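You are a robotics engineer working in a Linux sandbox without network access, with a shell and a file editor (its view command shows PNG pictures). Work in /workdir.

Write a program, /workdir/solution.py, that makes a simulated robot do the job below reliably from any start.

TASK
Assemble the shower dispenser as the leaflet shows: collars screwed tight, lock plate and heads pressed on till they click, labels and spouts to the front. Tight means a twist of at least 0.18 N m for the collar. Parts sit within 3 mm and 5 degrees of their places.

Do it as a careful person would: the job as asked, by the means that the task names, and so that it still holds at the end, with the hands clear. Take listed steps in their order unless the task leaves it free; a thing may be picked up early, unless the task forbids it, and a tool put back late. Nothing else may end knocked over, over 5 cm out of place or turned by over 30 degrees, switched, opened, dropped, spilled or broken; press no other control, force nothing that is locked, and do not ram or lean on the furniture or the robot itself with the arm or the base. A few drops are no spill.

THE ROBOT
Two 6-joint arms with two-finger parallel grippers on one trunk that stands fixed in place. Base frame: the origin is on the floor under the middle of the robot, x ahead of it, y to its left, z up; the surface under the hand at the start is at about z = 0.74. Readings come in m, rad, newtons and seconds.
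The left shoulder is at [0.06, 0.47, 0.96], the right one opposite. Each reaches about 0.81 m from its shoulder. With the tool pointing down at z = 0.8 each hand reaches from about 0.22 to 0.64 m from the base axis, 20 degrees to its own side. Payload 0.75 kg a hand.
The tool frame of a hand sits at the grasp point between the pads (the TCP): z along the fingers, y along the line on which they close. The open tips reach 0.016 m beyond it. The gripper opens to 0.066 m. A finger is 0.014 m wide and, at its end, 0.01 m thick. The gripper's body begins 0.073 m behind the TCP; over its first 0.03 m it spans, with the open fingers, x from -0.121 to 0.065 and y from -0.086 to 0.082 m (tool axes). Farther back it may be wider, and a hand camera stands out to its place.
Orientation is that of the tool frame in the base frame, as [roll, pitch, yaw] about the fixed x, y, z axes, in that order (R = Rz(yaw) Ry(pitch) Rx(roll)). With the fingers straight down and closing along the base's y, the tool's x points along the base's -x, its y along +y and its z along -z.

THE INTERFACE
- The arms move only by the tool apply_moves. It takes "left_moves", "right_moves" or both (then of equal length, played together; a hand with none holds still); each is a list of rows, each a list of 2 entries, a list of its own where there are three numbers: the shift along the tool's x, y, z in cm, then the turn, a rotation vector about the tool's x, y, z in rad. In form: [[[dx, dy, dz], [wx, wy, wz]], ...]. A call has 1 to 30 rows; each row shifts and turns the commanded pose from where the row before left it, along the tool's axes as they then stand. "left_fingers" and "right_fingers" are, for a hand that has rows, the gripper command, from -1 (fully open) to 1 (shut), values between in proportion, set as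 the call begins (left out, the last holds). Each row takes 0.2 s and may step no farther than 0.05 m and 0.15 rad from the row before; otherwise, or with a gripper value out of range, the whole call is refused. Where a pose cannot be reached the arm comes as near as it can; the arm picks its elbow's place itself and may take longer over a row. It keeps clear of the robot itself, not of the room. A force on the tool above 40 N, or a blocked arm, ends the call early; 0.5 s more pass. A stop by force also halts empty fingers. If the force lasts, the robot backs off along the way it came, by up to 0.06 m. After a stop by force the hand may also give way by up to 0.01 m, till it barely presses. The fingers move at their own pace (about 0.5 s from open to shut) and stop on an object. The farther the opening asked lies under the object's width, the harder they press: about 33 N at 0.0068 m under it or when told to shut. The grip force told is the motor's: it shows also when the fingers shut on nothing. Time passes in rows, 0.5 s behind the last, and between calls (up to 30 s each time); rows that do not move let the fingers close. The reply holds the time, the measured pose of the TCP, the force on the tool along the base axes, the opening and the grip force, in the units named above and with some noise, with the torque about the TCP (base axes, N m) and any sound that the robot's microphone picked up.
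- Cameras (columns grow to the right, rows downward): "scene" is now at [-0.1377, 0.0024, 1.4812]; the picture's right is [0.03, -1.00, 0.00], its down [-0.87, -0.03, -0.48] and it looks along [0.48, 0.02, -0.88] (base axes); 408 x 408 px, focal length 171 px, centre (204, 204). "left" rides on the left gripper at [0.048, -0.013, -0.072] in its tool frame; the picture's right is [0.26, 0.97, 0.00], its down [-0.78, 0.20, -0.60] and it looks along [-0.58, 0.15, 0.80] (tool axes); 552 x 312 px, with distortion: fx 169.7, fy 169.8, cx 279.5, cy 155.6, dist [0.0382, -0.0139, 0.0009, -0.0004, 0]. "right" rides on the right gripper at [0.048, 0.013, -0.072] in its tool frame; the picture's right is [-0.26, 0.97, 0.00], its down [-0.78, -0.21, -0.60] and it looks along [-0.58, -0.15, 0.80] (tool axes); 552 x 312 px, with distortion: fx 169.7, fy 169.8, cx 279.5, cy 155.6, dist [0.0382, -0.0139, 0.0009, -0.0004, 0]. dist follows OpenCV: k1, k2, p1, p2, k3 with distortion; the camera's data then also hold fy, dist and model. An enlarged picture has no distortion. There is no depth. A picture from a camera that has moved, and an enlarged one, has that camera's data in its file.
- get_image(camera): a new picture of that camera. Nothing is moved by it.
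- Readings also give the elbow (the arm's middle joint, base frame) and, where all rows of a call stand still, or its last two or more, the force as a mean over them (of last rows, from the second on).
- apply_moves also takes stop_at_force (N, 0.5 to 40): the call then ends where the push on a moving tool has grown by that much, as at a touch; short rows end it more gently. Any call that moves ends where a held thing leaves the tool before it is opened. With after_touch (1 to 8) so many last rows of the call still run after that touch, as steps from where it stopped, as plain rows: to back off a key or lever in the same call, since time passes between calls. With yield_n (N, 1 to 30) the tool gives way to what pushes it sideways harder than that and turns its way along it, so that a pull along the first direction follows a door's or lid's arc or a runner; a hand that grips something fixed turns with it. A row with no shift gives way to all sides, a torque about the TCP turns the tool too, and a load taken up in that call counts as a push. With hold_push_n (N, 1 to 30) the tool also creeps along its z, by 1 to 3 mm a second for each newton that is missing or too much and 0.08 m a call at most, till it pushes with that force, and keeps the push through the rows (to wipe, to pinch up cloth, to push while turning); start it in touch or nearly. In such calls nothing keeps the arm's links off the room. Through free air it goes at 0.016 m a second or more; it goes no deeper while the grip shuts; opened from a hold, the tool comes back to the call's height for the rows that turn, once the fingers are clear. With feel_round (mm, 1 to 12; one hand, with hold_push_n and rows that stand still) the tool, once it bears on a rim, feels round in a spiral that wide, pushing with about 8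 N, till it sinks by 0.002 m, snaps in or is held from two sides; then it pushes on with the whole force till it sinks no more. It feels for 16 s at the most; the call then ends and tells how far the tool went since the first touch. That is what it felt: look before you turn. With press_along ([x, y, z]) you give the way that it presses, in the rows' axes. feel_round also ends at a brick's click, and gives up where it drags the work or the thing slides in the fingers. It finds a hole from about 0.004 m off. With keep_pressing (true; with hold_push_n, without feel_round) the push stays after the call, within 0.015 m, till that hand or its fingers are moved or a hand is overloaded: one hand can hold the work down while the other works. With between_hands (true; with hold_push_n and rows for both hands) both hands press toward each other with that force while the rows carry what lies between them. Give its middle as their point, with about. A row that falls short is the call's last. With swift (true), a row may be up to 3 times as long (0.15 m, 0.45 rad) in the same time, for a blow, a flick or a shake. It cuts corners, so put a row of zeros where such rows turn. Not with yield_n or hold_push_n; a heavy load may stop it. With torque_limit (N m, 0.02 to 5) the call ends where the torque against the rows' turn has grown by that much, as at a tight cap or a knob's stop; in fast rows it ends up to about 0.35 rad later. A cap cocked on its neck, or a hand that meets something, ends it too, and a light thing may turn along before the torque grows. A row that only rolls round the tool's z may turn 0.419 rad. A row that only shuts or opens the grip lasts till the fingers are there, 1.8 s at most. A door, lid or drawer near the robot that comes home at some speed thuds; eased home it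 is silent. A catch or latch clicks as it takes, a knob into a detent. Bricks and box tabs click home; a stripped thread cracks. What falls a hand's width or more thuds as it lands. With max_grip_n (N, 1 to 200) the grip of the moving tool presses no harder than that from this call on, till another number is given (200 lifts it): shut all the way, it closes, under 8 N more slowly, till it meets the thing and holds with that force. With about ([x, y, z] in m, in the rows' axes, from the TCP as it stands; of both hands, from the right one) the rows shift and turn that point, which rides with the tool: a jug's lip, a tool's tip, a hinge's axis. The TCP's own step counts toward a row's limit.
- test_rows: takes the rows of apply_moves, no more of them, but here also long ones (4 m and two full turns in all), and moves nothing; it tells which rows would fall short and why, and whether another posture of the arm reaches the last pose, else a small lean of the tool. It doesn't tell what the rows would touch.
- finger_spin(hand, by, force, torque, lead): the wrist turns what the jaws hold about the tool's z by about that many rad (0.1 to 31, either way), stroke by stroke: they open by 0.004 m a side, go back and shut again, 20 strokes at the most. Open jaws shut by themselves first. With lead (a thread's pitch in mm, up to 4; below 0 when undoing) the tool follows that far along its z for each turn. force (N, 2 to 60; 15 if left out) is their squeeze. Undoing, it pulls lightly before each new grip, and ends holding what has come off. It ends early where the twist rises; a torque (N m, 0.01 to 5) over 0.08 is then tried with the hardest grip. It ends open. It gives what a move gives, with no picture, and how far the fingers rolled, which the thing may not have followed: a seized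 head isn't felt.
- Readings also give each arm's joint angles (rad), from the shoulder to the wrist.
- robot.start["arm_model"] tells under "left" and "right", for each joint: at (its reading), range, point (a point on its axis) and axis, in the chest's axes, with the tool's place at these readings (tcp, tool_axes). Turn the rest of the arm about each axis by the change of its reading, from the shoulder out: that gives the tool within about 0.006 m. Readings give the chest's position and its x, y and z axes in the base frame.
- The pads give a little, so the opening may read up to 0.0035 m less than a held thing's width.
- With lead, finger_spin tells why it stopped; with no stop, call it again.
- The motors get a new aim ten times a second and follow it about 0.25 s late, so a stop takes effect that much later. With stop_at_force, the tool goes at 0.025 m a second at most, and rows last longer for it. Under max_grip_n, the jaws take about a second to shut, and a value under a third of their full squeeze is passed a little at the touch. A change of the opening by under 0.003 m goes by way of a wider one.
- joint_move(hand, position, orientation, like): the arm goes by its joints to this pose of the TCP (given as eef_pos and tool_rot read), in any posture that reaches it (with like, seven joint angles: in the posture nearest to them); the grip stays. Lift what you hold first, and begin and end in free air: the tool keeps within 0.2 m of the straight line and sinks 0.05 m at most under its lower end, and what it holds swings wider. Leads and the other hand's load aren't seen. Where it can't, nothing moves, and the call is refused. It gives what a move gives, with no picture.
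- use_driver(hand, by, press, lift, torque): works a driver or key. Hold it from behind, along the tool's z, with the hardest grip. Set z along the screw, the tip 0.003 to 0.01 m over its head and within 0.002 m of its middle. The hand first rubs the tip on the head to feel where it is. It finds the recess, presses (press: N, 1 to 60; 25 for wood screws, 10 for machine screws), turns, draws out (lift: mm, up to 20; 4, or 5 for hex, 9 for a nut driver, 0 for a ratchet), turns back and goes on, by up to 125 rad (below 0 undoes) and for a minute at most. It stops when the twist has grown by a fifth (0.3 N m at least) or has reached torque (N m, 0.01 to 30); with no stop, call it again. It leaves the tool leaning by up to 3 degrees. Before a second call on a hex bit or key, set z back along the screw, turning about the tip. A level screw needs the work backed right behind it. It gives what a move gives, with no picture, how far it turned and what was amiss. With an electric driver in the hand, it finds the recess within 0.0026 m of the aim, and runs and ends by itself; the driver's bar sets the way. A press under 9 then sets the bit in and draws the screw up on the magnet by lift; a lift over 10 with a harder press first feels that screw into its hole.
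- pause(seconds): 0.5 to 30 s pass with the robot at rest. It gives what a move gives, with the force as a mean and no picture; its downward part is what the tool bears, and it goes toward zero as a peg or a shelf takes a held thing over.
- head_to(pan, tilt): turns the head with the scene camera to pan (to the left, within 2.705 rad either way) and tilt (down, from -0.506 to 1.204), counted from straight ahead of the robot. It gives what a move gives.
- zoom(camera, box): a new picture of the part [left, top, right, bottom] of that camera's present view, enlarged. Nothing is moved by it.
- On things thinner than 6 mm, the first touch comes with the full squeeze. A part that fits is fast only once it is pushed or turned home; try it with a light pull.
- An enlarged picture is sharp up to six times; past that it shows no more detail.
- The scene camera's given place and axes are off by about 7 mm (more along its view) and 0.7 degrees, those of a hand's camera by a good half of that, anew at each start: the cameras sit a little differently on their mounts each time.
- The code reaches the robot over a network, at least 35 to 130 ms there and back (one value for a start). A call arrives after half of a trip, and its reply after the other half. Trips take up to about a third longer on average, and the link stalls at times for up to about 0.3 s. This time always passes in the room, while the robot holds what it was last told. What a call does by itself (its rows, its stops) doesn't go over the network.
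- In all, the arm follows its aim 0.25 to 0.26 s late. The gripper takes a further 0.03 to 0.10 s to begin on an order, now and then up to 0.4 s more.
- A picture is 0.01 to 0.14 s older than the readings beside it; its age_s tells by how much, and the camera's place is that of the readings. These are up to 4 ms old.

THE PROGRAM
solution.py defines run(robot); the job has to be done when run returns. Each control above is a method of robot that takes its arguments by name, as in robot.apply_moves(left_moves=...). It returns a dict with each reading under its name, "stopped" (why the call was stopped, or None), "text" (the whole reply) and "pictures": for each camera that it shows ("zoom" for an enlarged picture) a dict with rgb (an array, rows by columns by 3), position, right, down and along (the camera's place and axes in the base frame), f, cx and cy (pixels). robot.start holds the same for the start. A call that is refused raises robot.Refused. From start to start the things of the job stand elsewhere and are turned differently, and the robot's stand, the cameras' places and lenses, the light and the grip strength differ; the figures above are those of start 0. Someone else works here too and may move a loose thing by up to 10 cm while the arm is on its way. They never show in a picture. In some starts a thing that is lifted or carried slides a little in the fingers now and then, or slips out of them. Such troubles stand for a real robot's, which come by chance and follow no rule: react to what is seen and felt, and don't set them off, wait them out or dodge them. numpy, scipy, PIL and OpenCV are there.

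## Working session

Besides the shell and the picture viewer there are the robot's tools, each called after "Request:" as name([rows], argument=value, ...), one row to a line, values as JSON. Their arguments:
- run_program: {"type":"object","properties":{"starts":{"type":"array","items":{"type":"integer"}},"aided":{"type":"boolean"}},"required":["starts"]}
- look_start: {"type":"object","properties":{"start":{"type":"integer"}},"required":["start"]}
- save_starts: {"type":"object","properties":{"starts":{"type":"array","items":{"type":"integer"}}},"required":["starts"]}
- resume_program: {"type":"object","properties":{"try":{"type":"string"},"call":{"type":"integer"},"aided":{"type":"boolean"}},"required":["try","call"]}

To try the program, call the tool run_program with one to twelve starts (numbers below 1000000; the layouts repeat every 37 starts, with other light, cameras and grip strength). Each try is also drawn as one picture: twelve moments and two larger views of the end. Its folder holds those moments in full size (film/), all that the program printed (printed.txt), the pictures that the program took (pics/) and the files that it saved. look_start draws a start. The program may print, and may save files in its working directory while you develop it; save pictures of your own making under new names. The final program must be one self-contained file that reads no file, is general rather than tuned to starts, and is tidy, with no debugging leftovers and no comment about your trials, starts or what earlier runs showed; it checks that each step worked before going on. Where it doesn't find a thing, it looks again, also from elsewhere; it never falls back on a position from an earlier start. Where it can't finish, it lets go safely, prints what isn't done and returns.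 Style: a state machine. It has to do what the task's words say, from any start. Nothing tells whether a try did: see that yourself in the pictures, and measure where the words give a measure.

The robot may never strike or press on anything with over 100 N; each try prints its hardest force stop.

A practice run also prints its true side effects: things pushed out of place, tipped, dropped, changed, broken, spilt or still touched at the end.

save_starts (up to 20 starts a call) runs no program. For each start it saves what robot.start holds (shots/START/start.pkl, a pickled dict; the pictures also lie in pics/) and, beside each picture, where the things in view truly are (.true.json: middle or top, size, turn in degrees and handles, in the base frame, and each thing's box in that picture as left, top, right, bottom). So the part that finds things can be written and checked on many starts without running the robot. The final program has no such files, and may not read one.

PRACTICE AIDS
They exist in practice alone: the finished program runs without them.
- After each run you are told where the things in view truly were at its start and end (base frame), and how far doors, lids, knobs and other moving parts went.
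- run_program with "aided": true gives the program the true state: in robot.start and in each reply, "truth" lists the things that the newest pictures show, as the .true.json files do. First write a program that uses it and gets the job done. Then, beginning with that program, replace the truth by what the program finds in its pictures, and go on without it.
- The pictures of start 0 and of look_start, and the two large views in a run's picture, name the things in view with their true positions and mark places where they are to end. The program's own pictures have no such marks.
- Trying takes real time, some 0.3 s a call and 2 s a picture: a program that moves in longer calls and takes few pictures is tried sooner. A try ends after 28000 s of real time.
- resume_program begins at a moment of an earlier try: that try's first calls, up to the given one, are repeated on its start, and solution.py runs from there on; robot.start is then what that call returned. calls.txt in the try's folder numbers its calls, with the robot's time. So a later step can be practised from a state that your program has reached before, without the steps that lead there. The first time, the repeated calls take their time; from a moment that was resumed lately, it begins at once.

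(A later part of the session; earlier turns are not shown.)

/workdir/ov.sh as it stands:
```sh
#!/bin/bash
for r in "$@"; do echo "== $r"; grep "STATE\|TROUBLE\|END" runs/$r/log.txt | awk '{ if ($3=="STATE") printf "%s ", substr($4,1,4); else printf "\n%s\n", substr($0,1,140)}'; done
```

```bash
cd /workdir && ./ov.sh 039_start1025 039_start1035 039_start1013 039_start1036 039_start1005
```

```text
== 039_start1025
prep surv insp chec insp chec insp chec take carr put_ chec insp chec take carr put_ chec insp chec insp chec insp chec take carr set_ chec insp chec take carr put_ chec take carr put_ chec take carr put_ chec take carr put_ 
[337 448s] TROUBLE Trouble('the pump is not to be made out in the fingers') 
reco surv carr put_ chec take carr put_ chec fast take carr put_ chec fast take carr put_ chec fast take carr put_ 
[838 1085s] TROUBLE Trouble('the plate does not go into its place') 
reco surv carr put_ 
[980 1205s] TROUBLE Trouble('the plate does not go into its place') 
reco surv carr set_ chec take carr put_ chec fast take carr put_ fast take carr put_ fast take carr put_ fast revi fast leve fast fast leve fast fast leve fast fini 
[1262 1536s] END real 3514 cpu 213
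== 039_start1035
prep surv insp chec insp chec insp chec take carr put_ chec take carr put_ chec insp chec take carr put_ chec take carr put_ chec take carr put_ chec take carr put_ chec take carr put_ chec fast take carr put_ chec fast take carr put_ chec fast take carr put_ 
[787 946s] TROUBLE Trouble('the plate does not go into its place') 
reco surv carr put_ chec fast take carr put_ fast take carr set_ chec take carr put_ fast take carr set_ chec take carr set_ chec take take take take take carr put_ fast revi fast leve fast fast leve fast fast leve fast fini 
[1183 1509s] END real 3460 cpu 274
== 039_start1013
prep surv insp chec take carr put_ chec take carr put_ chec insp chec insp chec take carr put_ chec take carr put_ chec take carr put_ chec take carr put_ chec take carr put_ chec fast take carr put_ chec fast take carr set_ chec take carr put_ chec fast take carr put_ chec fast take carr put_ fast take 
[932 1147s] TROUBLE Trouble('the fingers have met something beside the head') 
reco surv take carr set_ chec take carr set_ chec take carr set_ chec take carr set_ chec take carr set_ chec take carr put_ fast take carr set_ chec take take carr set_ chec take carr set_ chec take take surv take carr set_ chec take carr put_ fast revi fast leve fast fast leve fast fast leve fast fini 
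[1431 1968s] END real 4119 cpu 480
== 039_start1036
prep surv insp chec insp chec insp chec insp chec insp chec take carr put_ chec take carr put_ chec insp chec take carr set_ chec take carr put_ chec take carr put_ chec take carr 
[331 427s] TROUBLE Trouble('something is in the way of the pump') 
reco surv carr put_ chec take carr put_ chec take carr put_ chec fast take carr put_ chec fast take carr put_ chec fast take carr put_ chec fast take carr put_ fast take carr put_ fast take take take carr set_ chec take carr put_ fast revi fast leve fast fast leve fast fast leve fast fini 
[1050 1378s] END real 3178 cpu 203
== 039_start1005
prep surv insp chec take carr put_ chec insp chec take carr put_ chec insp chec insp chec take carr set_ chec take carr set_ chec take carr put_ chec take carr put_ chec take carr put_ chec take carr put_ chec take carr put_ chec fast take carr put_ chec fast take take carr set_ chec take carr put_ chec fast take carr 
[819 1086s] TROUBLE Trouble('the part has slipped in the left hand') 
reco surv take carr put_ chec fast take carr put_ fast take carr put_ fast take carr set_ chec take carr put_ fast revi fast leve fast fast leve fast fast leve fast fini 
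[1153 1480s] END real 3389 cpu 221
```

```bash
cd /workdir && cat src/i_skills.py
```

```text
# ---------------------------------------------------------------- what the hands do


def load_of(world, arm):
    return next((thing for thing in world.things if thing.parent is arm.tool), None)


def travel(world, arm, q, width=None):
    """Takes the tool, and what it holds, over all that is in the way to a posture."""
    load = load_of(world, arm)
    path = Room(world.bodies(but=load)).route(arm, q, load)
    if path is None:
        raise Trouble('no free way for the %s hand' % arm.side)
    path = np.vstack([arm.q, path])
    steps = offset(forward(path[:-1])[0], forward(path[1:])[0])
    way = np.r_[0, np.cumsum(np.maximum(length(steps[:, :3]) / (30 * MM), length(steps[:, 3:]) / 0.13))]
    stops = np.linspace(0, way[-1], int(way[-1]) + 2)[1:]
    path = np.transpose([np.interp(stops, way, joint) for joint in path.T])
    for leg in np.array_split(path, len(path) // 10 + 1):
        if not arm.follow(leg, width):
            raise Trouble('the %s arm was stopped on its way' % arm.side)


def park(world, arms):
    for arm in arms:
        if not arm.parked:
            travel(world, arm, arm.parking)


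def bring(world, arm, goal, width=None):
    """Travels to a pose of the tool with the other arm out of the way. An arm that has not yet been seen
    against the board goes by way of a look at the bracket."""
    park(world, [other for other in world.arms if other is not arm])
    if not len(arm.drift.postures):
        get_bearings(world, arm)
    if not Room(world.bodies(but=load_of(world, arm))).admits(arm, goal, arm.width if width is None else width):
        raise Trouble('the %s hand cannot get there' % arm.side)
    travel(world, arm, arm.posture(goal)[0], width)


def get_bearings(world, arm):
    """Looks at the board and the bracket from high above, from another place at each attempt."""
    places = (0, 50, 0.07, 0.12, 0.23), (0, 20, 0.12, 0.2, 0.25), (-15, 70, 0.03, 0.16, 0.22)
    tilt, yaw, x, y, z = places[arm.attempts % len(places)]
    arm.attempts += 1
    goal = frame(turn(-arm.sign * yaw * DEG * Z) @ DOWN, (x, arm.sign * y, z)) @ spin(Y, tilt * DEG)
    for _ in range(30):
        if arm.posture(goal)[1] < 0.3:
            goal = frame(p=0.01 * unit((arm.mount[:3, 3] - goal[:3, 3]) * (1, 1, 0))) @ goal
    travel(world, arm, arm.posture(goal)[0], OPEN)
    if not (arm.calibrated or world.calibrate(arm)):
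        raise Trouble('the %s camera does not make out the fingers' % arm.side)
    world.look(arm)


def examine(world, arm, thing):
    """Looks at a part; where it is not as expected, seeks it close by, or turned in its seat. A head off its peg
    has to match closely, as it looks much the same tipped on its nose. Tells whether the part has stayed put."""
    before = thing.pose
    views = world.look(arm, [thing])
    if thing.seat:
        if thing.credit < GOOD:
            turned = on_holder(thing, views, world.bodies(but=thing) + arm.fingers, thing.seat.pose)
            thing.credit, thing.local = likeliest([turned, (thing.credit, thing.local)])
        return thing.credit > 0.2
    if thing.credit < (0.8 if thing.kind is HEAD and thing.pose[2, 3] < PEG_TOP * MM / 2 else GOOD):
        world.find(thing, views, thing.kind.centre(before), 0.13, (thing.credit, thing.local))
        if thing.found and apart(thing.kind, thing.pose, before) > 4 * MM:
            world.look(arm, [thing])
    thing.found = thing.sure = thing.credit > FAIR
    if not thing.found:
        world.phantoms.append(thing.kind.centre(before))
    return thing.found and apart(thing.kind, thing.pose, before) < 8 * MM


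def grasp(world, move):
    """Goes to a part and grips it. Tells whether the part was still where the move expected it."""
    arm, thing, back = move.arm, move.thing, move.thing.kind.grasps.back
    move.find_way_out(world, move.taking())
    bring(world, arm, move.taking(back), move.opening)
    if not (examine(world, arm, thing) and move.has_room(world)):
        return False
    arm.settle(move.taking(back), across=2 * MM, height=5 * MM, angle=1.5 * DEG)
    arm.glide(move.taking(14 * MM))
    if not (examine(world, arm, thing) and move.has_room(world)):
        arm.glide(frame(p=(back - 14 * MM) * move.outward) @ arm.pose())
        return False
    arm.settle(move.taking(14 * MM), height=4 * MM)
    arm.glide(move.taking())
    if -arm.miss(move.taking())[0] @ move.outward > 5 * MM:
        raise Trouble('the fingers have met something beside the %s' % thing.name)
    arm.settle(move.taking(), across=1.2 * MM, tries=3)
    if not arm.grip(move.width, length(rotvec(move.righting[:3, :3]))):
        raise Trouble('the %s did not come into the fingers' % thing.name)
    return True


def pick_up(world, move):
    """Takes the gripped part as riding with the tool, centred between the pads, and lifts it free."""
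    thing, skew = move.thing, lean(move.righting) / DEG / 4
    move.origin = Spot(thing.pose, rise_from(Room(world.bodies(but=thing)), thing))
    thing.attach(move.arm.tool)
    thing.local = move.righting @ thing.local
    thing.local = shift(y=-(thing.local @ move.grasp @ inv(move.righting))[1, 3]) @ thing.local
    tilt = (0.7, 0.7) if thing.kind is HEAD else (1.5, 2.5)
    thing.doubt = thing.slipping(spread(*vec(1.5, 0.7, 1.5, *tilt, 1.5) + skew))
    lift(world, move.arm, thing)


def lift(world, arm, thing):
    arm.glide(shift(z=rise_from(Room(world.bodies(but=thing)), thing)) @ arm.pose())


def watch(world, move, points=None):
    """Looks at the held part, and at the part that it is to go on. One that has moved far in the fingers is sought."""
    arm, thing = move.arm, move.thing
    views = world.look(arm, [thing] + [move.seat.on] * isinstance(move.seat.on, Thing), points)
    if thing.credit < POOR:
        merit, pose = likeliest(twisted(thing, views, world.bodies(but=thing) + arm.fingers))
        if merit > GOOD:
            thing.credit, thing.local, thing.doubt = merit, pose, thing.slipping(SLID / 4)
        elif isinstance(move.seat, Seat):
            raise Trouble('the %s is not to be made out in the fingers' % thing.name)


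def peek(world, move):
    """Looks aslant at a pump's stem, as a head hides it from straight above, and then goes over it if it can."""
    arm, seat = move.arm, move.seat
    stem = carry(seat.pose, around(5, (-6, 2, 10)))
    asides = np.vstack([around(radius, (0,), 12) for radius in (30, 50)])
    tools = frame(p=asides) @ move.placing(seat.stations[0, 0])
    sights = unit((tools @ arm.camera.local)[:, :3, 3] - stem.mean(0))
    costs = Room(world.bodies(but=move.thing)).strain(arm, tools, move.width) + 20 * length(asides)
    costs += 3 * ramp(length(sights[:, :2]), 0.45, 0)
    costs += [10 * hidden(arm, tool, stem, riders=[move.thing]) for tool in tools]
    if costs.min() < NEVER:
        bring(world, arm, tools[costs.argmin()])
        world.look(arm, [seat.on], carry(seat.pose, around(14, (-18, 10))))
        return arm.glide(move.placing(seat.stations[0, 0]))
    return False


def aim(world, move, station, aside=np.zeros(3)):
    """Holds the part at a station over its seat, looking and correcting till it is centred."""
    arm, thing, seat = move.arm, move.thing, move.seat
    height, level = seat.stations[station]
    across, angle = (0.6 * MM, min(0.8 * DEG, 0.8 * MM / thing.kind.bounds[1, 1])) if station else (1.5 * MM, 1.2 * DEG)
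    for _ in range(4):
        closely = station and thing.kind is not HEAD
        shown = around(thing.kind.bounds[1, 0] / MM, (level / MM,), 4) if closely else thing.kind.hull
        watch(world, move, np.vstack([carry(thing.pose, shown), seat.pose[:3, 3] + (level + height - 8 * MM) * Z]))
        if not move.can_land(world):
            raise Trouble('the %s has shifted too far in the fingers' % thing.name)
        goal, point = frame(p=aside) @ move.placing(height), carry(thing.local, (0, 0, level))
        away, askew = arm.miss(goal, point)
        if length(away[:2]) < across and length(askew) < 1.2 * angle:
            return
        slight = length(away[:2]) < 3 * across and length(askew) < 2 * DEG
        if arm.settle(goal, point, 0.8 * across, 2 * MM, angle) and slight:
            return
    if length(arm.miss(goal, point)[0][:2]) > 3 * MM:
        raise Trouble('the %s cannot be brought over its place' % thing.name)


def deliver(world, move):
    if not (move.seat in world.steps[-1] and peek(world, move)):
        bring(world, move.arm, move.placing(move.seat.stations[0, 0]))
    for station, (height, _) in enumerate(move.seat.stations):
        if station:
            move.arm.glide(move.placing(height))
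            if move.height() > height + 7 * MM:
                raise Trouble('something is in the way of the %s' % move.thing.name)
        aim(world, move, station)


def sink(move, aside=np.zeros(3)):
    """Lowers the part in short steps till it rests or is caught. Gives how far above its seat it has stayed."""
    arm, rest = move.arm, move.seat.rest
    beyond = 0 if move.thing.kind is PLATE else 4 * MM
    height, stalls = move.height(), 0
    while stalls < 2 and height > rest - beyond + 1.5 * MM:
        goal = max(height - (8 if height > rest + 12 * MM else 6) * MM - 2 * MM * stalls, rest - beyond)
        arm.glide(frame(p=aside) @ move.placing(goal), touch=True)
        height, before = move.height(), height
        stalls = (2 if height < rest + 2 * MM else stalls + 1) if before - height < 0.5 * (before - goal) else 0
    return height


def insert(world, move):
    """Lowers the part into its seat, and presses a head on once it is seen to be there. Where it catches on the way
    or a head does not click, lifts it, aims afresh and tries again; a bottle or a pump that binds again near its
    seat is left to slide home."""
    arm, thing, seat = move.arm, move.thing, move.seat
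    aside, clicks, snaps = np.zeros(3), arm.clicks, thing.kind is HEAD
    for attempt in range(5):
        if sink(move, aside) > seat.rest + 4 * MM and snaps and attempt:
            arm.feel()
        enough = seat.rest + (11 if attempt and thing.kind in (BOTTLE, PUMP) else 4) * MM
        down = move.height() < enough + 1 * MM
        if snaps or not down:
            thing.doubt = thing.doubt + thing.slipping(WRENCHED / (9 if thing.kind in (HEAD, COLLAR) else 2))
        if down and arm.clicks == clicks:
            watch(world, move)
            beside, above, askew = seat.misfit(thing)
            down = above < enough and askew < 10 * DEG and not (snaps and beside > 3.5 * MM)
            if down and snaps:
                arm.press(MOST_FORCE)
                down = attempt > 1
        if down or arm.clicks > clicks:
            thing.fast = snaps and arm.clicks > clicks
            return
        aside = min(attempt, 2) * 0.5 * MM * vec(np.cos(2.4 * attempt), np.sin(2.4 * attempt), 0)
        arm.glide(shift(z=seat.stations[1, 0] - move.height()) @ arm.pose())
        aim(world, move, 1, aside)
    raise Trouble('the %s does not go into its place' % thing.name)


def back_off(world, move):
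    move.arm.open(move.opening)
    move.find_way_out(world, move.arm.pose())
    move.arm.glide(frame(p=move.thing.kind.grasps.back * move.outward) @ move.arm.pose())


def let_go(world, move):
    move.thing.attach(None)
    move.thing.doubt = spread(1, 1, 1.5, 1, 1, 1)
    if move.thing.fast:
        move.seat.fill(move.thing)
    back_off(world, move)


def withdraw(world, arm):
    """After a mishap: takes a hand out from among the parts, with its load if it still has one."""
    load = load_of(world, arm)
    if load and arm.width < 2.5 * MM:
        load.attach(None)
        load.found = load.sure = False
        arm.held_width, load = 0.0, None
    if load:
        load.doubt = load.slipping(WRENCHED)
        lift(world, arm, load)
    else:
        if arm.shut and arm.width > 2 * MM:
            arm.open(arm.width + 14 * MM)
        room, tool = Room(world.bodies()), arm.pose()
        if room.hand_gaps(arm, tool[None], arm.q[None], vec(arm.width))[0].min() < 15 * MM:
            arm.glide(frame(p=45 * MM * unit(Z - tool[:3, 1] * tool[2, 1])) @ tool)


# ---------------------------------------------------------------- pressing parts home, turning spouts to the front

MOST_FORCE, LEVELLING_FORCE = 32, 24


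def fingertips(seat, yaws, tilts):
    """Poses of the tool that have the tips of the fingers, or their lower edges, on top of a seat's part."""
    top = frame(p=carry(seat.part.pose, seat.kind.bounds[1] * Z)) @ spin(Z, heading(seat.pose) + yaws)
    return top @ frame(DOWN) @ spin(Y, tilts) @ shift(5 * MM * np.sign(tilts), 0, -16 * MM)


def press_home(world, seat):
    """Presses on the top of the plate or a head with the fingertips, which also sets a head level. The part is fast
    if it clicks or is seen to be down. Each further try goes about it in another way."""
    thing, room = seat.part, Room(world.bodies(but=seat.part))
    width, step = (52 * MM, 180) if thing.kind is PLATE else (6 * MM, 30)
    turns = np.array(list(product(range(0, 360, step), fan(30, 10)))) * DEG
    tools = fingertips(seat, *turns.T)
    costs = np.array([room.strain(arm, tools, width) + room.strain(arm, shift(z=50 * MM) @ tools, width)
                      + 0.5 * arm.parked for arm in world.arms])
    costs += 4 * np.abs(turns[:, 1]) + thing.presses * RANDOM.random(costs.shape)
    a, k = np.unravel_index(costs.argmin(), costs.shape)
    arm, thing.presses = world.arms[a], thing.presses + 1
    if costs[a, k] >= NEVER:
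        raise Trouble('no hand can press on the %s' % seat.name)
    bring(world, arm, shift(z=50 * MM) @ tools[k], width)
    if thing.fast and not examine(world, arm, thing):
        seat.empty()
        raise Trouble('the %s is gone' % seat.name)
    clicks = arm.clicks
    for height, lower in ((50, 8), (8, -1)):
        if lower < 0 or not thing.fast:
            world.look(arm, [thing])
        arm.settle(shift(z=height * MM) @ fingertips(seat, *turns[k]), (0, 0, 16 * MM), 1.5 * MM, 3 * MM)
        arm.glide(shift(z=lower * MM) @ fingertips(seat, *turns[k]), touch=lower < 0)
    thing.doubt, thing.level = spread(0.5, 0.5, 0.5 if thing.fast else 2, 1, 1, 1.5), True
    thing.fast |= arm.clicks > clicks or arm.press(LEVELLING_FORCE if thing.fast else MOST_FORCE)
    arm.glide(shift(z=45 * MM) @ arm.pose())
    world.look(arm, [thing])
    thing.fast |= seat.holds(thing) and thing.credit > GOOD and seat.misfit(thing)[1] < 0.9 * MM


def swivel(world, seat):
    head = seat.part
    move = Options(world, head).direct(seat)
    if move.cost >= NEVER or not grasp(world, move):
        raise Trouble('the %s cannot be gripped' % seat.name)
    arm, axis = move.arm, frame(p=head.pose[:3, 3])
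    turning = spin(Z, -seat.yaw())
    arm.glide(axis @ turning @ inv(axis) @ arm.pose(), touch=True)
    head.local, head.doubt, head.level = head.local @ turning, spread(0.5, 0.5, 0.5, 1, 1, 5), False
    back_off(world, move)
    examine(world, arm, head)


# ---------------------------------------------------------------- screwing a collar tight

PITCH = 3.2 * MM
TIGHT = 0.31
COLLAR_OPENING = 45 * MM
BACK = shift(z=-38 * MM)


def collar_grasp(collar, angles, tilt):
    return frame(p=collar.pose[:3, 3] + 11 * MM * Z) @ spin(Z, angles) @ frame(DOWN) @ spin(Y, tilt) @ shift(z=-8 * MM)


def plan_stroke(world, collar, at_hand):
    """The arm, the tool's tilt and its first and last angle about the collar that make the longest clockwise turn."""
    room, angles, options = Room(world.bodies(but=collar)), -np.arange(0, 720, 6) * DEG, []
    for arm, tilt in product(world.arms, vec(0, 6, -6, 12, -12, 20, -20, 30, -30) * DEG):
        tools = collar_grasp(collar, angles, tilt)
        q, play = arm.posture(tools)
        free = (room.strain(arm, tools, COLLAR_OPENING) < NEVER) & (play > 0.17) & (arm.posture(tools @ BACK)[1] > 0.08)
        breaks = np.flatnonzero(np.r_[True, ~(free[1:] & free[:-1]) | (np.abs(np.diff(q, axis=0)).max(1) > 0.25), True])
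        k = np.diff(breaks).argmax()
        first, last = angles[breaks[k]], angles[breaks[k + 1] - 1]
        ease = min(np.median(play[breaks[k]:breaks[k + 1]]), 0.5)
        tried = collar.mishaps.get((arm, tilt), 0)
        merit = first - last - 6 * abs(tilt) + 4 * ease + 0.8 * (arm is at_hand) - 2 * tried
        if first - last > 0.6:
            options.append((merit, arm, tilt, first, last))
    if not options:
        raise Trouble('no hand can turn the collar')
    return max(options, key=lambda option: option[0])[1:]


def screw(arm, collar, tilt, first, angles, push=4 * MM, wait=0):
    """Takes the tool round the collar's axis through some angles, following the thread with a light push."""
    tools = shift(z=(angles - first) * PITCH / (2 * np.pi) - push) @ collar_grasp(collar, angles, tilt)
    if not arm.follow(arm.posture(tools)[0], touch=True, wait=wait):
        raise Trouble('the %s hand was stopped at the collar' % arm.side)
    return angles[-1]


def stroke(arm, seat, tilt, first, last):
    """Turns the held collar: briskly while it is well above its seat, then step by step, feeling the twist, and
    by little steps where that rises. Tells whether it has come tight, and the angle reached."""
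    collar, angle, strong = seat.part, first, 0
    brisk = max(last, first - (seat.misfit(collar)[1] - 1.5 * MM) * 2 * np.pi / PITCH)
    if brisk < first - 0.2:
        angle = screw(arm, collar, tilt, first, np.arange(first - 0.13, brisk - 0.07, -0.13))
    while angle > last + 0.03 and arm.width > arm.held_width - 2 * MM:
        near = arm.twist > 0.14
        angle = screw(arm, collar, tilt, first, vec(angle - (0.04 if near else 0.12)), wait=2 * near)
        strong += arm.twist > 0.7 * TIGHT
        if arm.twist > (1 if near else 1.3) * TIGHT or strong > 5:
            return True, angle
    return False, angle


def swing(arm, collar, tilt, start, end):
    """Takes the open fingers round the collar."""
    angles = np.linspace(start, end, int(abs(end - start) / 0.14) + 2)
    if not arm.follow(arm.posture(collar_grasp(collar, angles, tilt))[0]):
        raise Trouble('the %s hand was stopped beside the collar' % arm.side)


def tighten(world, seat, at_hand):
    """Screws the collar down stroke by stroke, with a look before each grip; where it binds above its seat, turns it
    back."""
    collar, bottle = seat.part, seat.on
    arm, tilt, first, last = plan_stroke(world, collar, at_hand)
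    collar.mishaps[arm, tilt] = collar.mishaps.get((arm, tilt), 0) + 1
    bring(world, arm, collar_grasp(collar, first, tilt) @ BACK, COLLAR_OPENING)
    world.look(arm, [collar, bottle])
    arm.settle(collar_grasp(collar, first, tilt) @ BACK, across=2 * MM, height=4 * MM, angle=1.5 * DEG)
    arm.glide(collar_grasp(collar, first, tilt))
    turned, tight = 0.0, False
    while not tight and turned < 4.5 * 2 * np.pi:
        world.look(arm, [collar, bottle])
        if not seat.holds(collar):
            break
        arm.settle(collar_grasp(collar, first, tilt), across=0.8 * MM)
        if not arm.grip(32 * MM):
            raise Trouble('the collar did not come into the fingers')
        height = arm.pose()[2, 3]
        tight, angle = stroke(arm, seat, tilt, first, last)
        turned += first - angle
        collar.local = shift(z=arm.pose()[2, 3] - height) @ collar.local
        collar.doubt = spread(0.7, 0.7, 1.5, 1, 1, 1)
        arm.open(COLLAR_OPENING)
        if not tight:
            swing(arm, collar, tilt, angle, first)
    world.look(arm, [collar, bottle])
    if tight and seat.misfit(collar)[1] > 2.5 * MM:
        swing(arm, collar, tilt, angle, last)
        arm.grip(32 * MM)
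        screw(arm, collar, tilt, last, np.arange(last, first, 0.1), 0.0)
        arm.open(COLLAR_OPENING)
        tight, collar.doubt = False, JOLTED
    collar.fast = tight
    arm.glide(arm.pose() @ BACK)
```

```bash
cd /workdir && cat src/j_job.py src/c_arm.py src/d_arm.py
```

```text
# ---------------------------------------------------------------- the state machine

PATIENCE = 450
HEAD_POSES = ((0, 0.9), (0.1, 1.05), (-0.1, 0.75))
PATCHES = np.array(list(product((-70, 90, 250), (-300, -100, 100, 300), (20,)))) * MM


class Job:
    """Each state is a method that does one step, checks it, and gives the next state."""

    def __init__(self, robot):
        self.robot, self.world = robot, World(robot)
        self.troubles = Trouble, ValueError, robot.Refused
        self.move = self.thing = self.seat = self.arm = None
        self.head_turns = self.searches = self.swivels = 0
        self.ready = self.surveyed = self.reviewed = False
        self.unsearched = []

    def run(self):
        """Each step uses up some of the patience, and one that fails ten times as much."""
        state, patience = self.prepare, PATIENCE
        while state:
            try:
                state, patience = state(), patience - 1
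            except self.troubles as trouble:
                print('Trouble: %s.' % trouble)
                state, patience = self.recover, patience - 10
            if state and patience < 0:
                state = self.give_up

    def prepare(self):
        """Takes the hands out of the scene camera's way, and finds the board."""
        for arm in self.world.arms:
            if not arm.parked:
                arm.follow(np.linspace(arm.q, arm.parking, 12)[1:])
        pan, tilt = HEAD_POSES[self.head_turns % len(HEAD_POSES)]
        self.head_turns += 1
        self.robot.head_to(pan=pan, tilt=tilt)
        self.ready = self.world.find_board()
        if not self.ready:
            raise Trouble('the board is not to be seen')
        self.world.find_leaflet()
        return self.survey

    def survey(self):
        park(self.world, self.world.arms)
        self.ready = self.surveyed = self.world.survey()
        if not self.ready:
            raise Trouble('the board has moved')
        return self.choose

    def choose(self):
        """Picks what to do next within the leaflet's first step that is not yet done."""
        world = self.world
        if self.move and self.move.thing.held:
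            return self.carry
        self.move = None
        step = next((step for step in world.steps if not all(seat.done for seat in step)), None)
        if step is None:
            return self.finish if self.reviewed else self.review
        for self.seat in step:
            if self.seat.part and not self.seat.done:
                return self.fasten
        parts = [thing for thing in world.things if not thing.seat and any(seat.takes(thing) for seat in step)]
        for self.thing in parts:
            if not self.thing.found:
                return self.search if self.surveyed else self.survey
            if self.thing.credit < (FAIR if self.thing.sure else GOOD) or world.seat_under(self.thing):
                return self.inspect
        known = [thing for thing in parts if thing.labelled() or len(thing.eyes) > 3]
        self.thing = min(parts, key=lambda thing: len(thing.eyes))
        if known:
            self.move = best_move(world, known, step)
        return self.take if self.move else self.inspect

    def search(self):
        """Looks for a missing part through a hand's camera, patch by patch outward from where it was last."""
        world, thing = self.world, self.thing
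        if not self.unsearched:
            self.searches += 1
            if self.searches > 4:
                return self.give_up
            self.unsearched = sorted(PATCHES, key=lambda patch: -length(patch - thing.centre)) + [thing.centre]
        middle = self.unsearched.pop()
        points = middle + CORNERS * vec(80, 100, 20) * MM
        arm, pose = viewpoint(world, points + 30 * MM * Z, shun=thing.eyes)
        if arm:
            bring(world, arm, pose)
            world.find(thing, world.look(arm, points=points), middle, 0.17)
            thing.found, thing.sure = thing.credit > FAIR, False
            thing.eyes.append(arm.camera.pose[:3, 3])
        if thing.found:
            self.unsearched, thing.eyes = [], []
            return self.inspect
        if self.unsearched:
            return self.search
        park(world, world.arms)
        return self.prepare

    def inspect(self):
        """Takes a close look at a part, from a new side; at a bottle, from one where its label may be."""
        world, thing = self.world, self.thing
        if len(thing.eyes) > 7:
            return self.give_up
        faces = [] if thing.labelled() else np.flatnonzero(thing.faces >= 0)
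        sides = [(thing.pose @ spin(Z, k * np.pi / 2))[:3, :3] @ -X for k in faces]
        arm, pose = viewpoint(world, carry(thing.pose, thing.kind.core), sides, shun=thing.eyes)
        thing.eyes.append(thing.centre if arm is None else (pose @ arm.camera.local)[:3, 3])
        if arm is None:
            thing.found = self.surveyed = False
            return self.choose
        bring(world, arm, pose)
        self.arm = arm
        return self.check

    def check(self):
        """Looks at a part from where the hand is, and counts it as in a seat if it is."""
        world, thing = self.world, self.thing
        if not examine(world, self.arm, thing):
            self.surveyed = False
        seat = thing.found and thing.labelled() and world.seat_under(thing)
        if seat:
            seat.fill(thing)
            if not seat.rest:
                seat.confirm()
        elif self.move and isinstance(self.move.seat, Seat):
            raise Trouble('the %s has not stayed in its place' % thing.name)
        return self.choose

    def take(self):
        self.arm, self.thing, self.surveyed = self.move.arm, self.move.thing, False
        if not grasp(self.world, self.move):
            return self.choose
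        pick_up(self.world, self.move)
        self.thing.eyes = []
        return self.carry

    def carry(self):
        """Brings the held part over its seat, or over a free spot where that has failed again and again."""
        move = self.move
        if move.failures > 6:
            return self.give_up
        if move.failures > 1 or not move.can_land(self.world):
            move.seat, move.turn = spot_for(self.world, move), np.eye(4)
        deliver(self.world, move)
        return self.put_in if isinstance(move.seat, Seat) else self.set_down

    def put_in(self):
        move = self.move
        insert(self.world, move)
        let_go(self.world, move)
        if not move.thing.fast:
            return self.check
        examine(self.world, self.arm, move.thing)
        return self.choose

    def set_down(self):
        sink(self.move)
        let_go(self.world, self.move)
        self.thing.visits.append(self.move.seat.pose)
        return self.check

    def fasten(self):
        """Screws a collar tight, or presses the plate or a head home."""
        world, seat, thing = self.world, self.seat, self.seat.part
        if not thing.fast and thing.kind is COLLAR:
            tighten(world, seat, self.arm)
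        elif not thing.fast:
            press_home(world, seat)
        if not thing.fast:
            if not seat.holds(thing) or thing.credit < 0.3:
                seat.empty()
            raise Trouble('the %s is not fast' % seat.name)
        if thing.kind is HEAD and abs(seat.yaw()) > 3 * DEG and self.swivels < 6:
            return self.straighten
        if thing.kind is HEAD and self.reviewed and not thing.level and thing.presses < 5:
            return self.level
        seat.confirm()
        return self.choose

    def straighten(self):
        self.swivels += 1
        swivel(self.world, self.seat)
        return self.fasten

    def level(self):
        press_home(self.world, self.seat)
        return self.fasten

    def review(self):
        """Goes over the heads once more, as the work on its neighbours may have tilted or turned one."""
        for seat in self.world.steps[-1]:
            seat.done, seat.part.level, seat.part.doubt = False, False, spread(0.7, 0.7, 0.7, 1, 1, 4)
        self.reviewed = True
        return self.choose

    def recover(self):
        if self.move:
            self.move.blame()
        for arm in self.world.arms:
            withdraw(self.world, arm)
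        return self.survey if self.ready else self.prepare

    def finish(self):
        park(self.world, self.world.arms)
        print('The dispenser is assembled.')

    def give_up(self):
        """Sets down what is held, takes the hands away and tells what is left to do."""
        world, move = self.world, self.move
        try:
            for arm in world.arms:
                withdraw(world, arm)
            if move and move.thing.held:
                move.seat, move.turn = spot_for(world, move), np.eye(4)
                bring(world, move.arm, move.placing(move.seat.stations[0, 0]))
                sink(move)
                let_go(world, move)
            park(world, world.arms)
        except self.troubles as trouble:
            print('Trouble: %s.' % trouble)
        print('Not done: %s.' % ', '.join(seat.name for seat in world.seats if not seat.done))


def run(robot):
    Job(robot).run()
# ---------------------------------------------------------------- the arms' kinematics

DOWN = np.diag([-1.0, 1.0, -1.0])
UPPER_ARM, UPPER_BEND, FOREARM, HAND = np.hypot(0.3, 0.06), np.arctan2(0.06, 0.3), 0.3, 0.2
JOINT_LOW = vec(-2.6, -1.2, 0.36, -2.8, 0.3, -2.98)
JOINT_HIGH = vec(2.6, 1.19, 2.75, 2.8, 2.12, 2.98)
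JOINT_AXES = (2, 1, 1, 2, 1, 2)
LINKS = np.array([[0, 0, 0], [0.06, 0, 0.3], [0, 0, FOREARM], [0, 0, 0], [0, 0, 0], [0, 0, HAND]])


def about(axis, angle):
    """Rotation matrices about a coordinate axis, for any array of angles."""
    i, j = (axis + 1) % 3, (axis + 2) % 3
    R = np.zeros(np.shape(angle) + (3, 3))
    R[..., axis, axis] = 1
    R[..., i, i] = R[..., j, j] = np.cos(angle)
    R[..., j, i] = np.sin(angle)
    R[..., i, j] = -R[..., j, i]
    return R


def forward(q):
    """The tool's pose from the shoulder, and each joint's place and axis, for any array of postures."""
    R, p = np.eye(3), np.zeros(q.shape[:-1] + (3,))
    places, axes = [], []
    for j, axis in enumerate(JOINT_AXES):
        R = R @ about(axis, q[..., j])
        places.append(p)
        axes.append(R[..., axis])
        p = p + R @ LINKS[j]
    return frame(R, p), np.stack(places, -2), np.stack(axes, -2)


def backward(T):
    """The postures for tool poses given from the shoulder, and how far inside the joints' limits they lie."""
    wrist = T[..., :3, 3] - HAND * T[..., :3, 2]
    far = length(wrist)
    bend = np.arccos(np.clip((far ** 2 - UPPER_ARM ** 2 - FOREARM ** 2) / (2 * UPPER_ARM * FOREARM), -1, 1))
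    swing = np.arctan2(wrist[..., 1], wrist[..., 0])
    lift = (np.arccos(wrist[..., 2] / far) - UPPER_BEND
            - np.arctan2(FOREARM * np.sin(bend), UPPER_ARM + FOREARM * np.cos(bend)))
    elbow = bend + UPPER_BEND
    R = np.swapaxes(about(2, swing) @ about(1, lift + elbow), -1, -2) @ T[..., :3, :3]
    q = np.stack([swing, lift, elbow, np.arctan2(R[..., 1, 2], R[..., 0, 2]),
                  np.arccos(np.clip(R[..., 2, 2], -1, 1)), np.arctan2(R[..., 2, 1], -R[..., 2, 0])], -1)
    return q, (np.minimum(q - JOINT_LOW, JOINT_HIGH - q) * vec(1, 3, 1, 1, 1, 1)).min(-1)
# ---------------------------------------------------------------- one arm: where it truly is, and how to move it

STILL = [[0.0, 0.0, 0.0], [0.0, 0.0, 0.0]]
OPEN = 66 * MM
STIFFNESS = vec(260, 260, 260, 60, 80, 20)


class Trouble(Exception):
    """A step did not work out."""


class Drift:
    """How far the tool lies from where the motors read it: a Gaussian process over the arm's postures, made of
    offsets of the mount, the joints and the tool, of sag, and of a local rest."""

    SIZES = np.r_[[9 * MM] * 3, [0.7 * DEG] * 3, [0.5 * DEG] * 6, [3 * MM] * 3, [2.5 * DEG] * 3, [1.5 * DEG] * 3]
    LOCAL = spread(1.5, 1.5, 1.5, 0.5, 0.5, 0.5)

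    def __init__(self):
        self.postures, self.errors, self.noise = np.zeros((0, 6)), np.zeros((0, 6)), []
        self.basis, self.weights, self.precision = np.zeros((0, len(self.SIZES))), np.zeros(0), np.zeros((0, 0))

    def terms(self, q):
        T, places, axes = forward(q)
        R, p = T[..., :3, :3], T[..., :3, 3]
        eye, zero = np.broadcast_to(np.eye(3), R.shape), np.zeros(R.shape)
        joints = np.concatenate([np.cross(axes, p[..., None, :] - places), axes], -1)
        Rt = np.swapaxes(R, -1, -2)
        rows = [np.concatenate([eye, zero], -1), np.concatenate([np.cross(eye, p[..., None, :]), eye], -1), joints,
                np.concatenate([Rt, zero], -1), np.concatenate([zero, Rt], -1),
                joints[..., [1, 2, 4], :] * joints[..., [1, 2, 4], 2:3]]
        return np.swapaxes(np.concatenate(rows, -2), -1, -2) * self.SIZES

    def kinship(self, q):
        return np.exp(-length((q[..., None, :] - self.postures) * vec(1, 1, 1, 0.6, 0.6, 0.4)) / 0.7)

    def learn(self, q, error, noise):
        """The newest sighting is taken at its word, as the things around were placed by it too."""
        self.postures, self.errors = np.vstack([self.postures, q])[-60:], np.vstack([self.errors, error])[-60:]
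        self.noise = [older + self.LOCAL * 0.004 for older in self.noise[-59:]] + [noise]
        self.basis = np.vstack(self.terms(self.postures))
        K = self.basis @ self.basis.T + np.kron(self.kinship(self.postures), self.LOCAL)
        K += block_diag(*self.noise[:-1], 0.02 * noise)
        self.precision = np.linalg.inv(K)
        self.weights = self.precision @ self.errors.ravel()

    def mean(self, q):
        return (self.terms(q) @ (self.basis.T @ self.weights)
                + self.kinship(q) @ self.weights.reshape(-1, 6) @ self.LOCAL)

    def doubt(self, q):
        terms = self.terms(q)
        link = terms @ self.basis.T + np.kron(self.kinship(q), self.LOCAL)
        return terms @ terms.T + 1.02 * self.LOCAL - link @ self.precision @ link.T


class Arm:
    """Poses are those of the real tool in the board's frame; postures are what the motors read."""

    def __init__(self, robot, side):
        self.robot, self.side = robot, side
        self.sign = 1 if side == 'left' else -1
        chest = frame(np.array(robot.start['chest axes']).T, robot.start['chest position'])
        self.shoulder = shift(*carry(chest, robot.start['arm_model'][side]['point'][1]))
        self.mount = self.shoulder
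        self.parking = backward(frame(turn(self.sign * 20 * DEG * Z) @ DOWN, (0.14, self.sign * 0.11, 0.16)))[0]
        self.drift = Drift()
        self.tool = Body()
        self.camera = Body(parent=self.tool)
        self.fingers = [Body(finger_shape(k), parent=self.tool, blur=2 * MM) for k in (-1, 1)]
        self.calibrated, self.attempts, self.mountings = False, 0, []
        self.shut, self.held_width, self.clicks = False, 0.0, 0
        self.read(robot.start)
        self.aim = self.q
        self.camera.local = inv(self.told) @ View(robot.start['pictures'][side], None).told

    def read(self, reply):
        R = Rotation.from_euler('xyz', reply[self.side + '_tool_rot']).as_matrix()
        self.locate(frame(R, reply[self.side + '_eef_pos']))
        self.width = reply[self.side + '_width']
        for finger, k in zip(self.fingers, (-1, 1)):
            finger.local = shift(y=k * self.width / 2)
        self.reply = reply

    def read_camera(self, told):
        """The camera's place in a picture is a later reading of the tool's pose than that of the last move."""
        self.mountings.append(inv(self.told) @ told)
        first = self.mountings[0]
        self.locate(told @ inv(nudged(first, np.median(offset(first, np.array(self.mountings)), 0))))

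    def locate(self, told):
        self.told = told
        self.q = backward(inv(self.shoulder) @ told)[0]
        self.tool.local = self.pose()

    @property
    def parked(self):
        return np.abs(self.q - self.parking).max() < 0.1

    @property
    def twist(self):
        """The torque against a clockwise turn about the fingers' axis."""
        return -self.told[:3, 2] @ self.reply[self.side + '_moment']

    def pose(self, q=None):
        q = self.q if q is None else q
        return self.mount @ nudged(forward(q)[0], self.drift.mean(q))

    def posture(self, T, rounds=3):
        T = inv(self.mount) @ T
        q, room = backward(T)
        for _ in range(rounds):
            q, room = backward(nudged(T, -self.drift.mean(q)))
        return q, room

    @staticmethod
    def play(q):
        """Half the band in which friction holds each joint still; the shoulder's grows with its load."""
        reach = length(forward(q)[0][:2, 3])
        return vec(1.8, 26 * reach, 6.0, 2.0, 3.2, 2.0) * 1e-3

    def follow(self, path, width=None, touch=False, wait=0, **options):
        """Plays a list of postures. Each joint is aimed beyond its goal by its play, so that it gets there.
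        Where the tool may touch something, all that is left of the way is counted as wound up in the joints."""
        aims, start, last, slack = [self.aim], self.q, self.q, self.aim - self.q
        for q in path:
            moves = np.abs(q - last) > 0.8e-3
            slack = np.where(moves, np.sign(q - last) * self.play(q), slack)
            if len(aims) == 1 and len(path) > 1:
                aims.append(last + slack)
            last = np.where(moves, q, last)
            aims.append(last + slack)
        rows = self.rows(aims) + [STILL] * wait
        for i in range(0, len(rows), 30):
            if self.call(rows[i:i + 30], width, **options)['stopped']:
                return False
        self.aim = aims[-1]
        if not touch:
            play, moved = self.play(self.q), np.abs(self.q - start) > 2.5e-3
            self.aim = self.q + np.where(moved, slack, np.clip(self.aim - self.q, -play, play))
        return True

    @staticmethod
    def rows(aims):
        legs = [np.linspace(a, b, int(np.abs(b - a).max() / 0.5) + 2)[1:] for a, b in zip(aims, aims[1:])]
        rows, poses = [], forward(np.vstack(aims[:1] + legs))[0]
        for A, B in zip(poses, poses[1:]):
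            step = offset(np.eye(4), inv(A) @ B)
            n = int(max(length(step[:3]) / 0.049, length(step[3:]) / 0.148)) + 1
            for i in range(n):
                rows.append([(100 / n * turn(-step[3:] * i / n) @ step[:3]).tolist(), (step[3:] / n).tolist()])
        return rows

    def call(self, rows, width=None, **options):
        options[self.side + '_moves'] = rows
        if width is not None:
            options[self.side + '_fingers'] = float(np.clip(1 - 2 * width / OPEN, -1, 1))
            self.shut, self.held_width = width == 0, 0.0
        self.read(self.robot.apply_moves(**options))
        heard = self.reply['text'].partition('heard:')[2].partition('\n')[0]
        self.clicks += 'snap' in heard or 'click' in heard
        if self.reply['stopped']:
            self.aim = self.q
        if self.width < self.held_width - 3.5 * MM:
            self.held_width = self.width
            raise Trouble('the part has slipped in the %s hand' % self.side)
        return self.reply

    def grip(self, width, skew=0.0):
        """Shuts the fingers, and tells whether they hold something of that width, which may yet lie askew."""
        if self.call([STILL] * 4, 0.0, max_grip_n=200)['stopped']:
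            self.call([STILL] * 4, 0.0)
        self.held_width = min(self.width, width - 1.5 * MM)
        return -5.5 * MM < self.width - width < (2.5 + 20 * skew) * MM

    def open(self, width):
        self.call([STILL] * 3, width)

    def line(self, goal, step=8 * MM):
        """The postures along a straight way from here to a pose."""
        here = self.pose()
        way = offset(here, goal)
        n = int(max(length(way[:3]) / step, length(way[3:]) / 0.1)) + 1
        return self.posture(nudged(here, way * np.arange(1, n + 1)[:, None] / n))

    def glide(self, goal, **options):
        path, play = self.line(goal)
        if play.min() < -0.05 or np.abs(np.diff(np.vstack([self.q, path]), axis=0)).max() > 0.7:
            return False
        return self.follow(path, **options)

    def press(self, most):
        """Presses straight down, harder and harder, till something clicks; then eases off. Tells whether it did."""
        clicks, start = self.clicks, self.q
        tool, places, axes = forward(start)
        give = -np.cross(axes, tool[:3, 3] - places)[:, 2] / STIFFNESS
        for force in np.arange(6, most, 4):
            if self.clicks > clicks or length(vec(*self.reply[self.side + '_ft_force'])) > 32:
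                break
            if not self.follow([start + force * give], touch=True, wait=1):
                break
        self.call(self.rows([self.aim, self.q]))
        self.aim = self.q
        return self.clicks > clicks

    def feel(self):
        """Feels round for a hole under a held part that bears on its rim."""
        self.call([STILL] * 2, hold_push_n=12, feel_round=4, press_along=(-self.pose()[2, :3]).tolist())
        self.aim = self.q

    def miss(self, goal, point=(0, 0, 0)):
        """What is left to go: the shift of a point that rides with the tool, and the turn."""
        here = self.pose()
        return carry(goal, point) - carry(here, point), offset(here, goal)[3:]

    def settle(self, goal, point=(0, 0, 0), across=1.0 * MM, height=1.5 * MM, angle=0.8 * DEG, tries=8):
        for _ in range(tries):
            away, askew = self.miss(goal, point)
            if length(away[:2]) < across and abs(away[2]) < height and length(askew) < angle:
                return True
            q, room = self.posture(goal)
            if room < -0.08 or not self.follow([q]):
                return False
        return False
```

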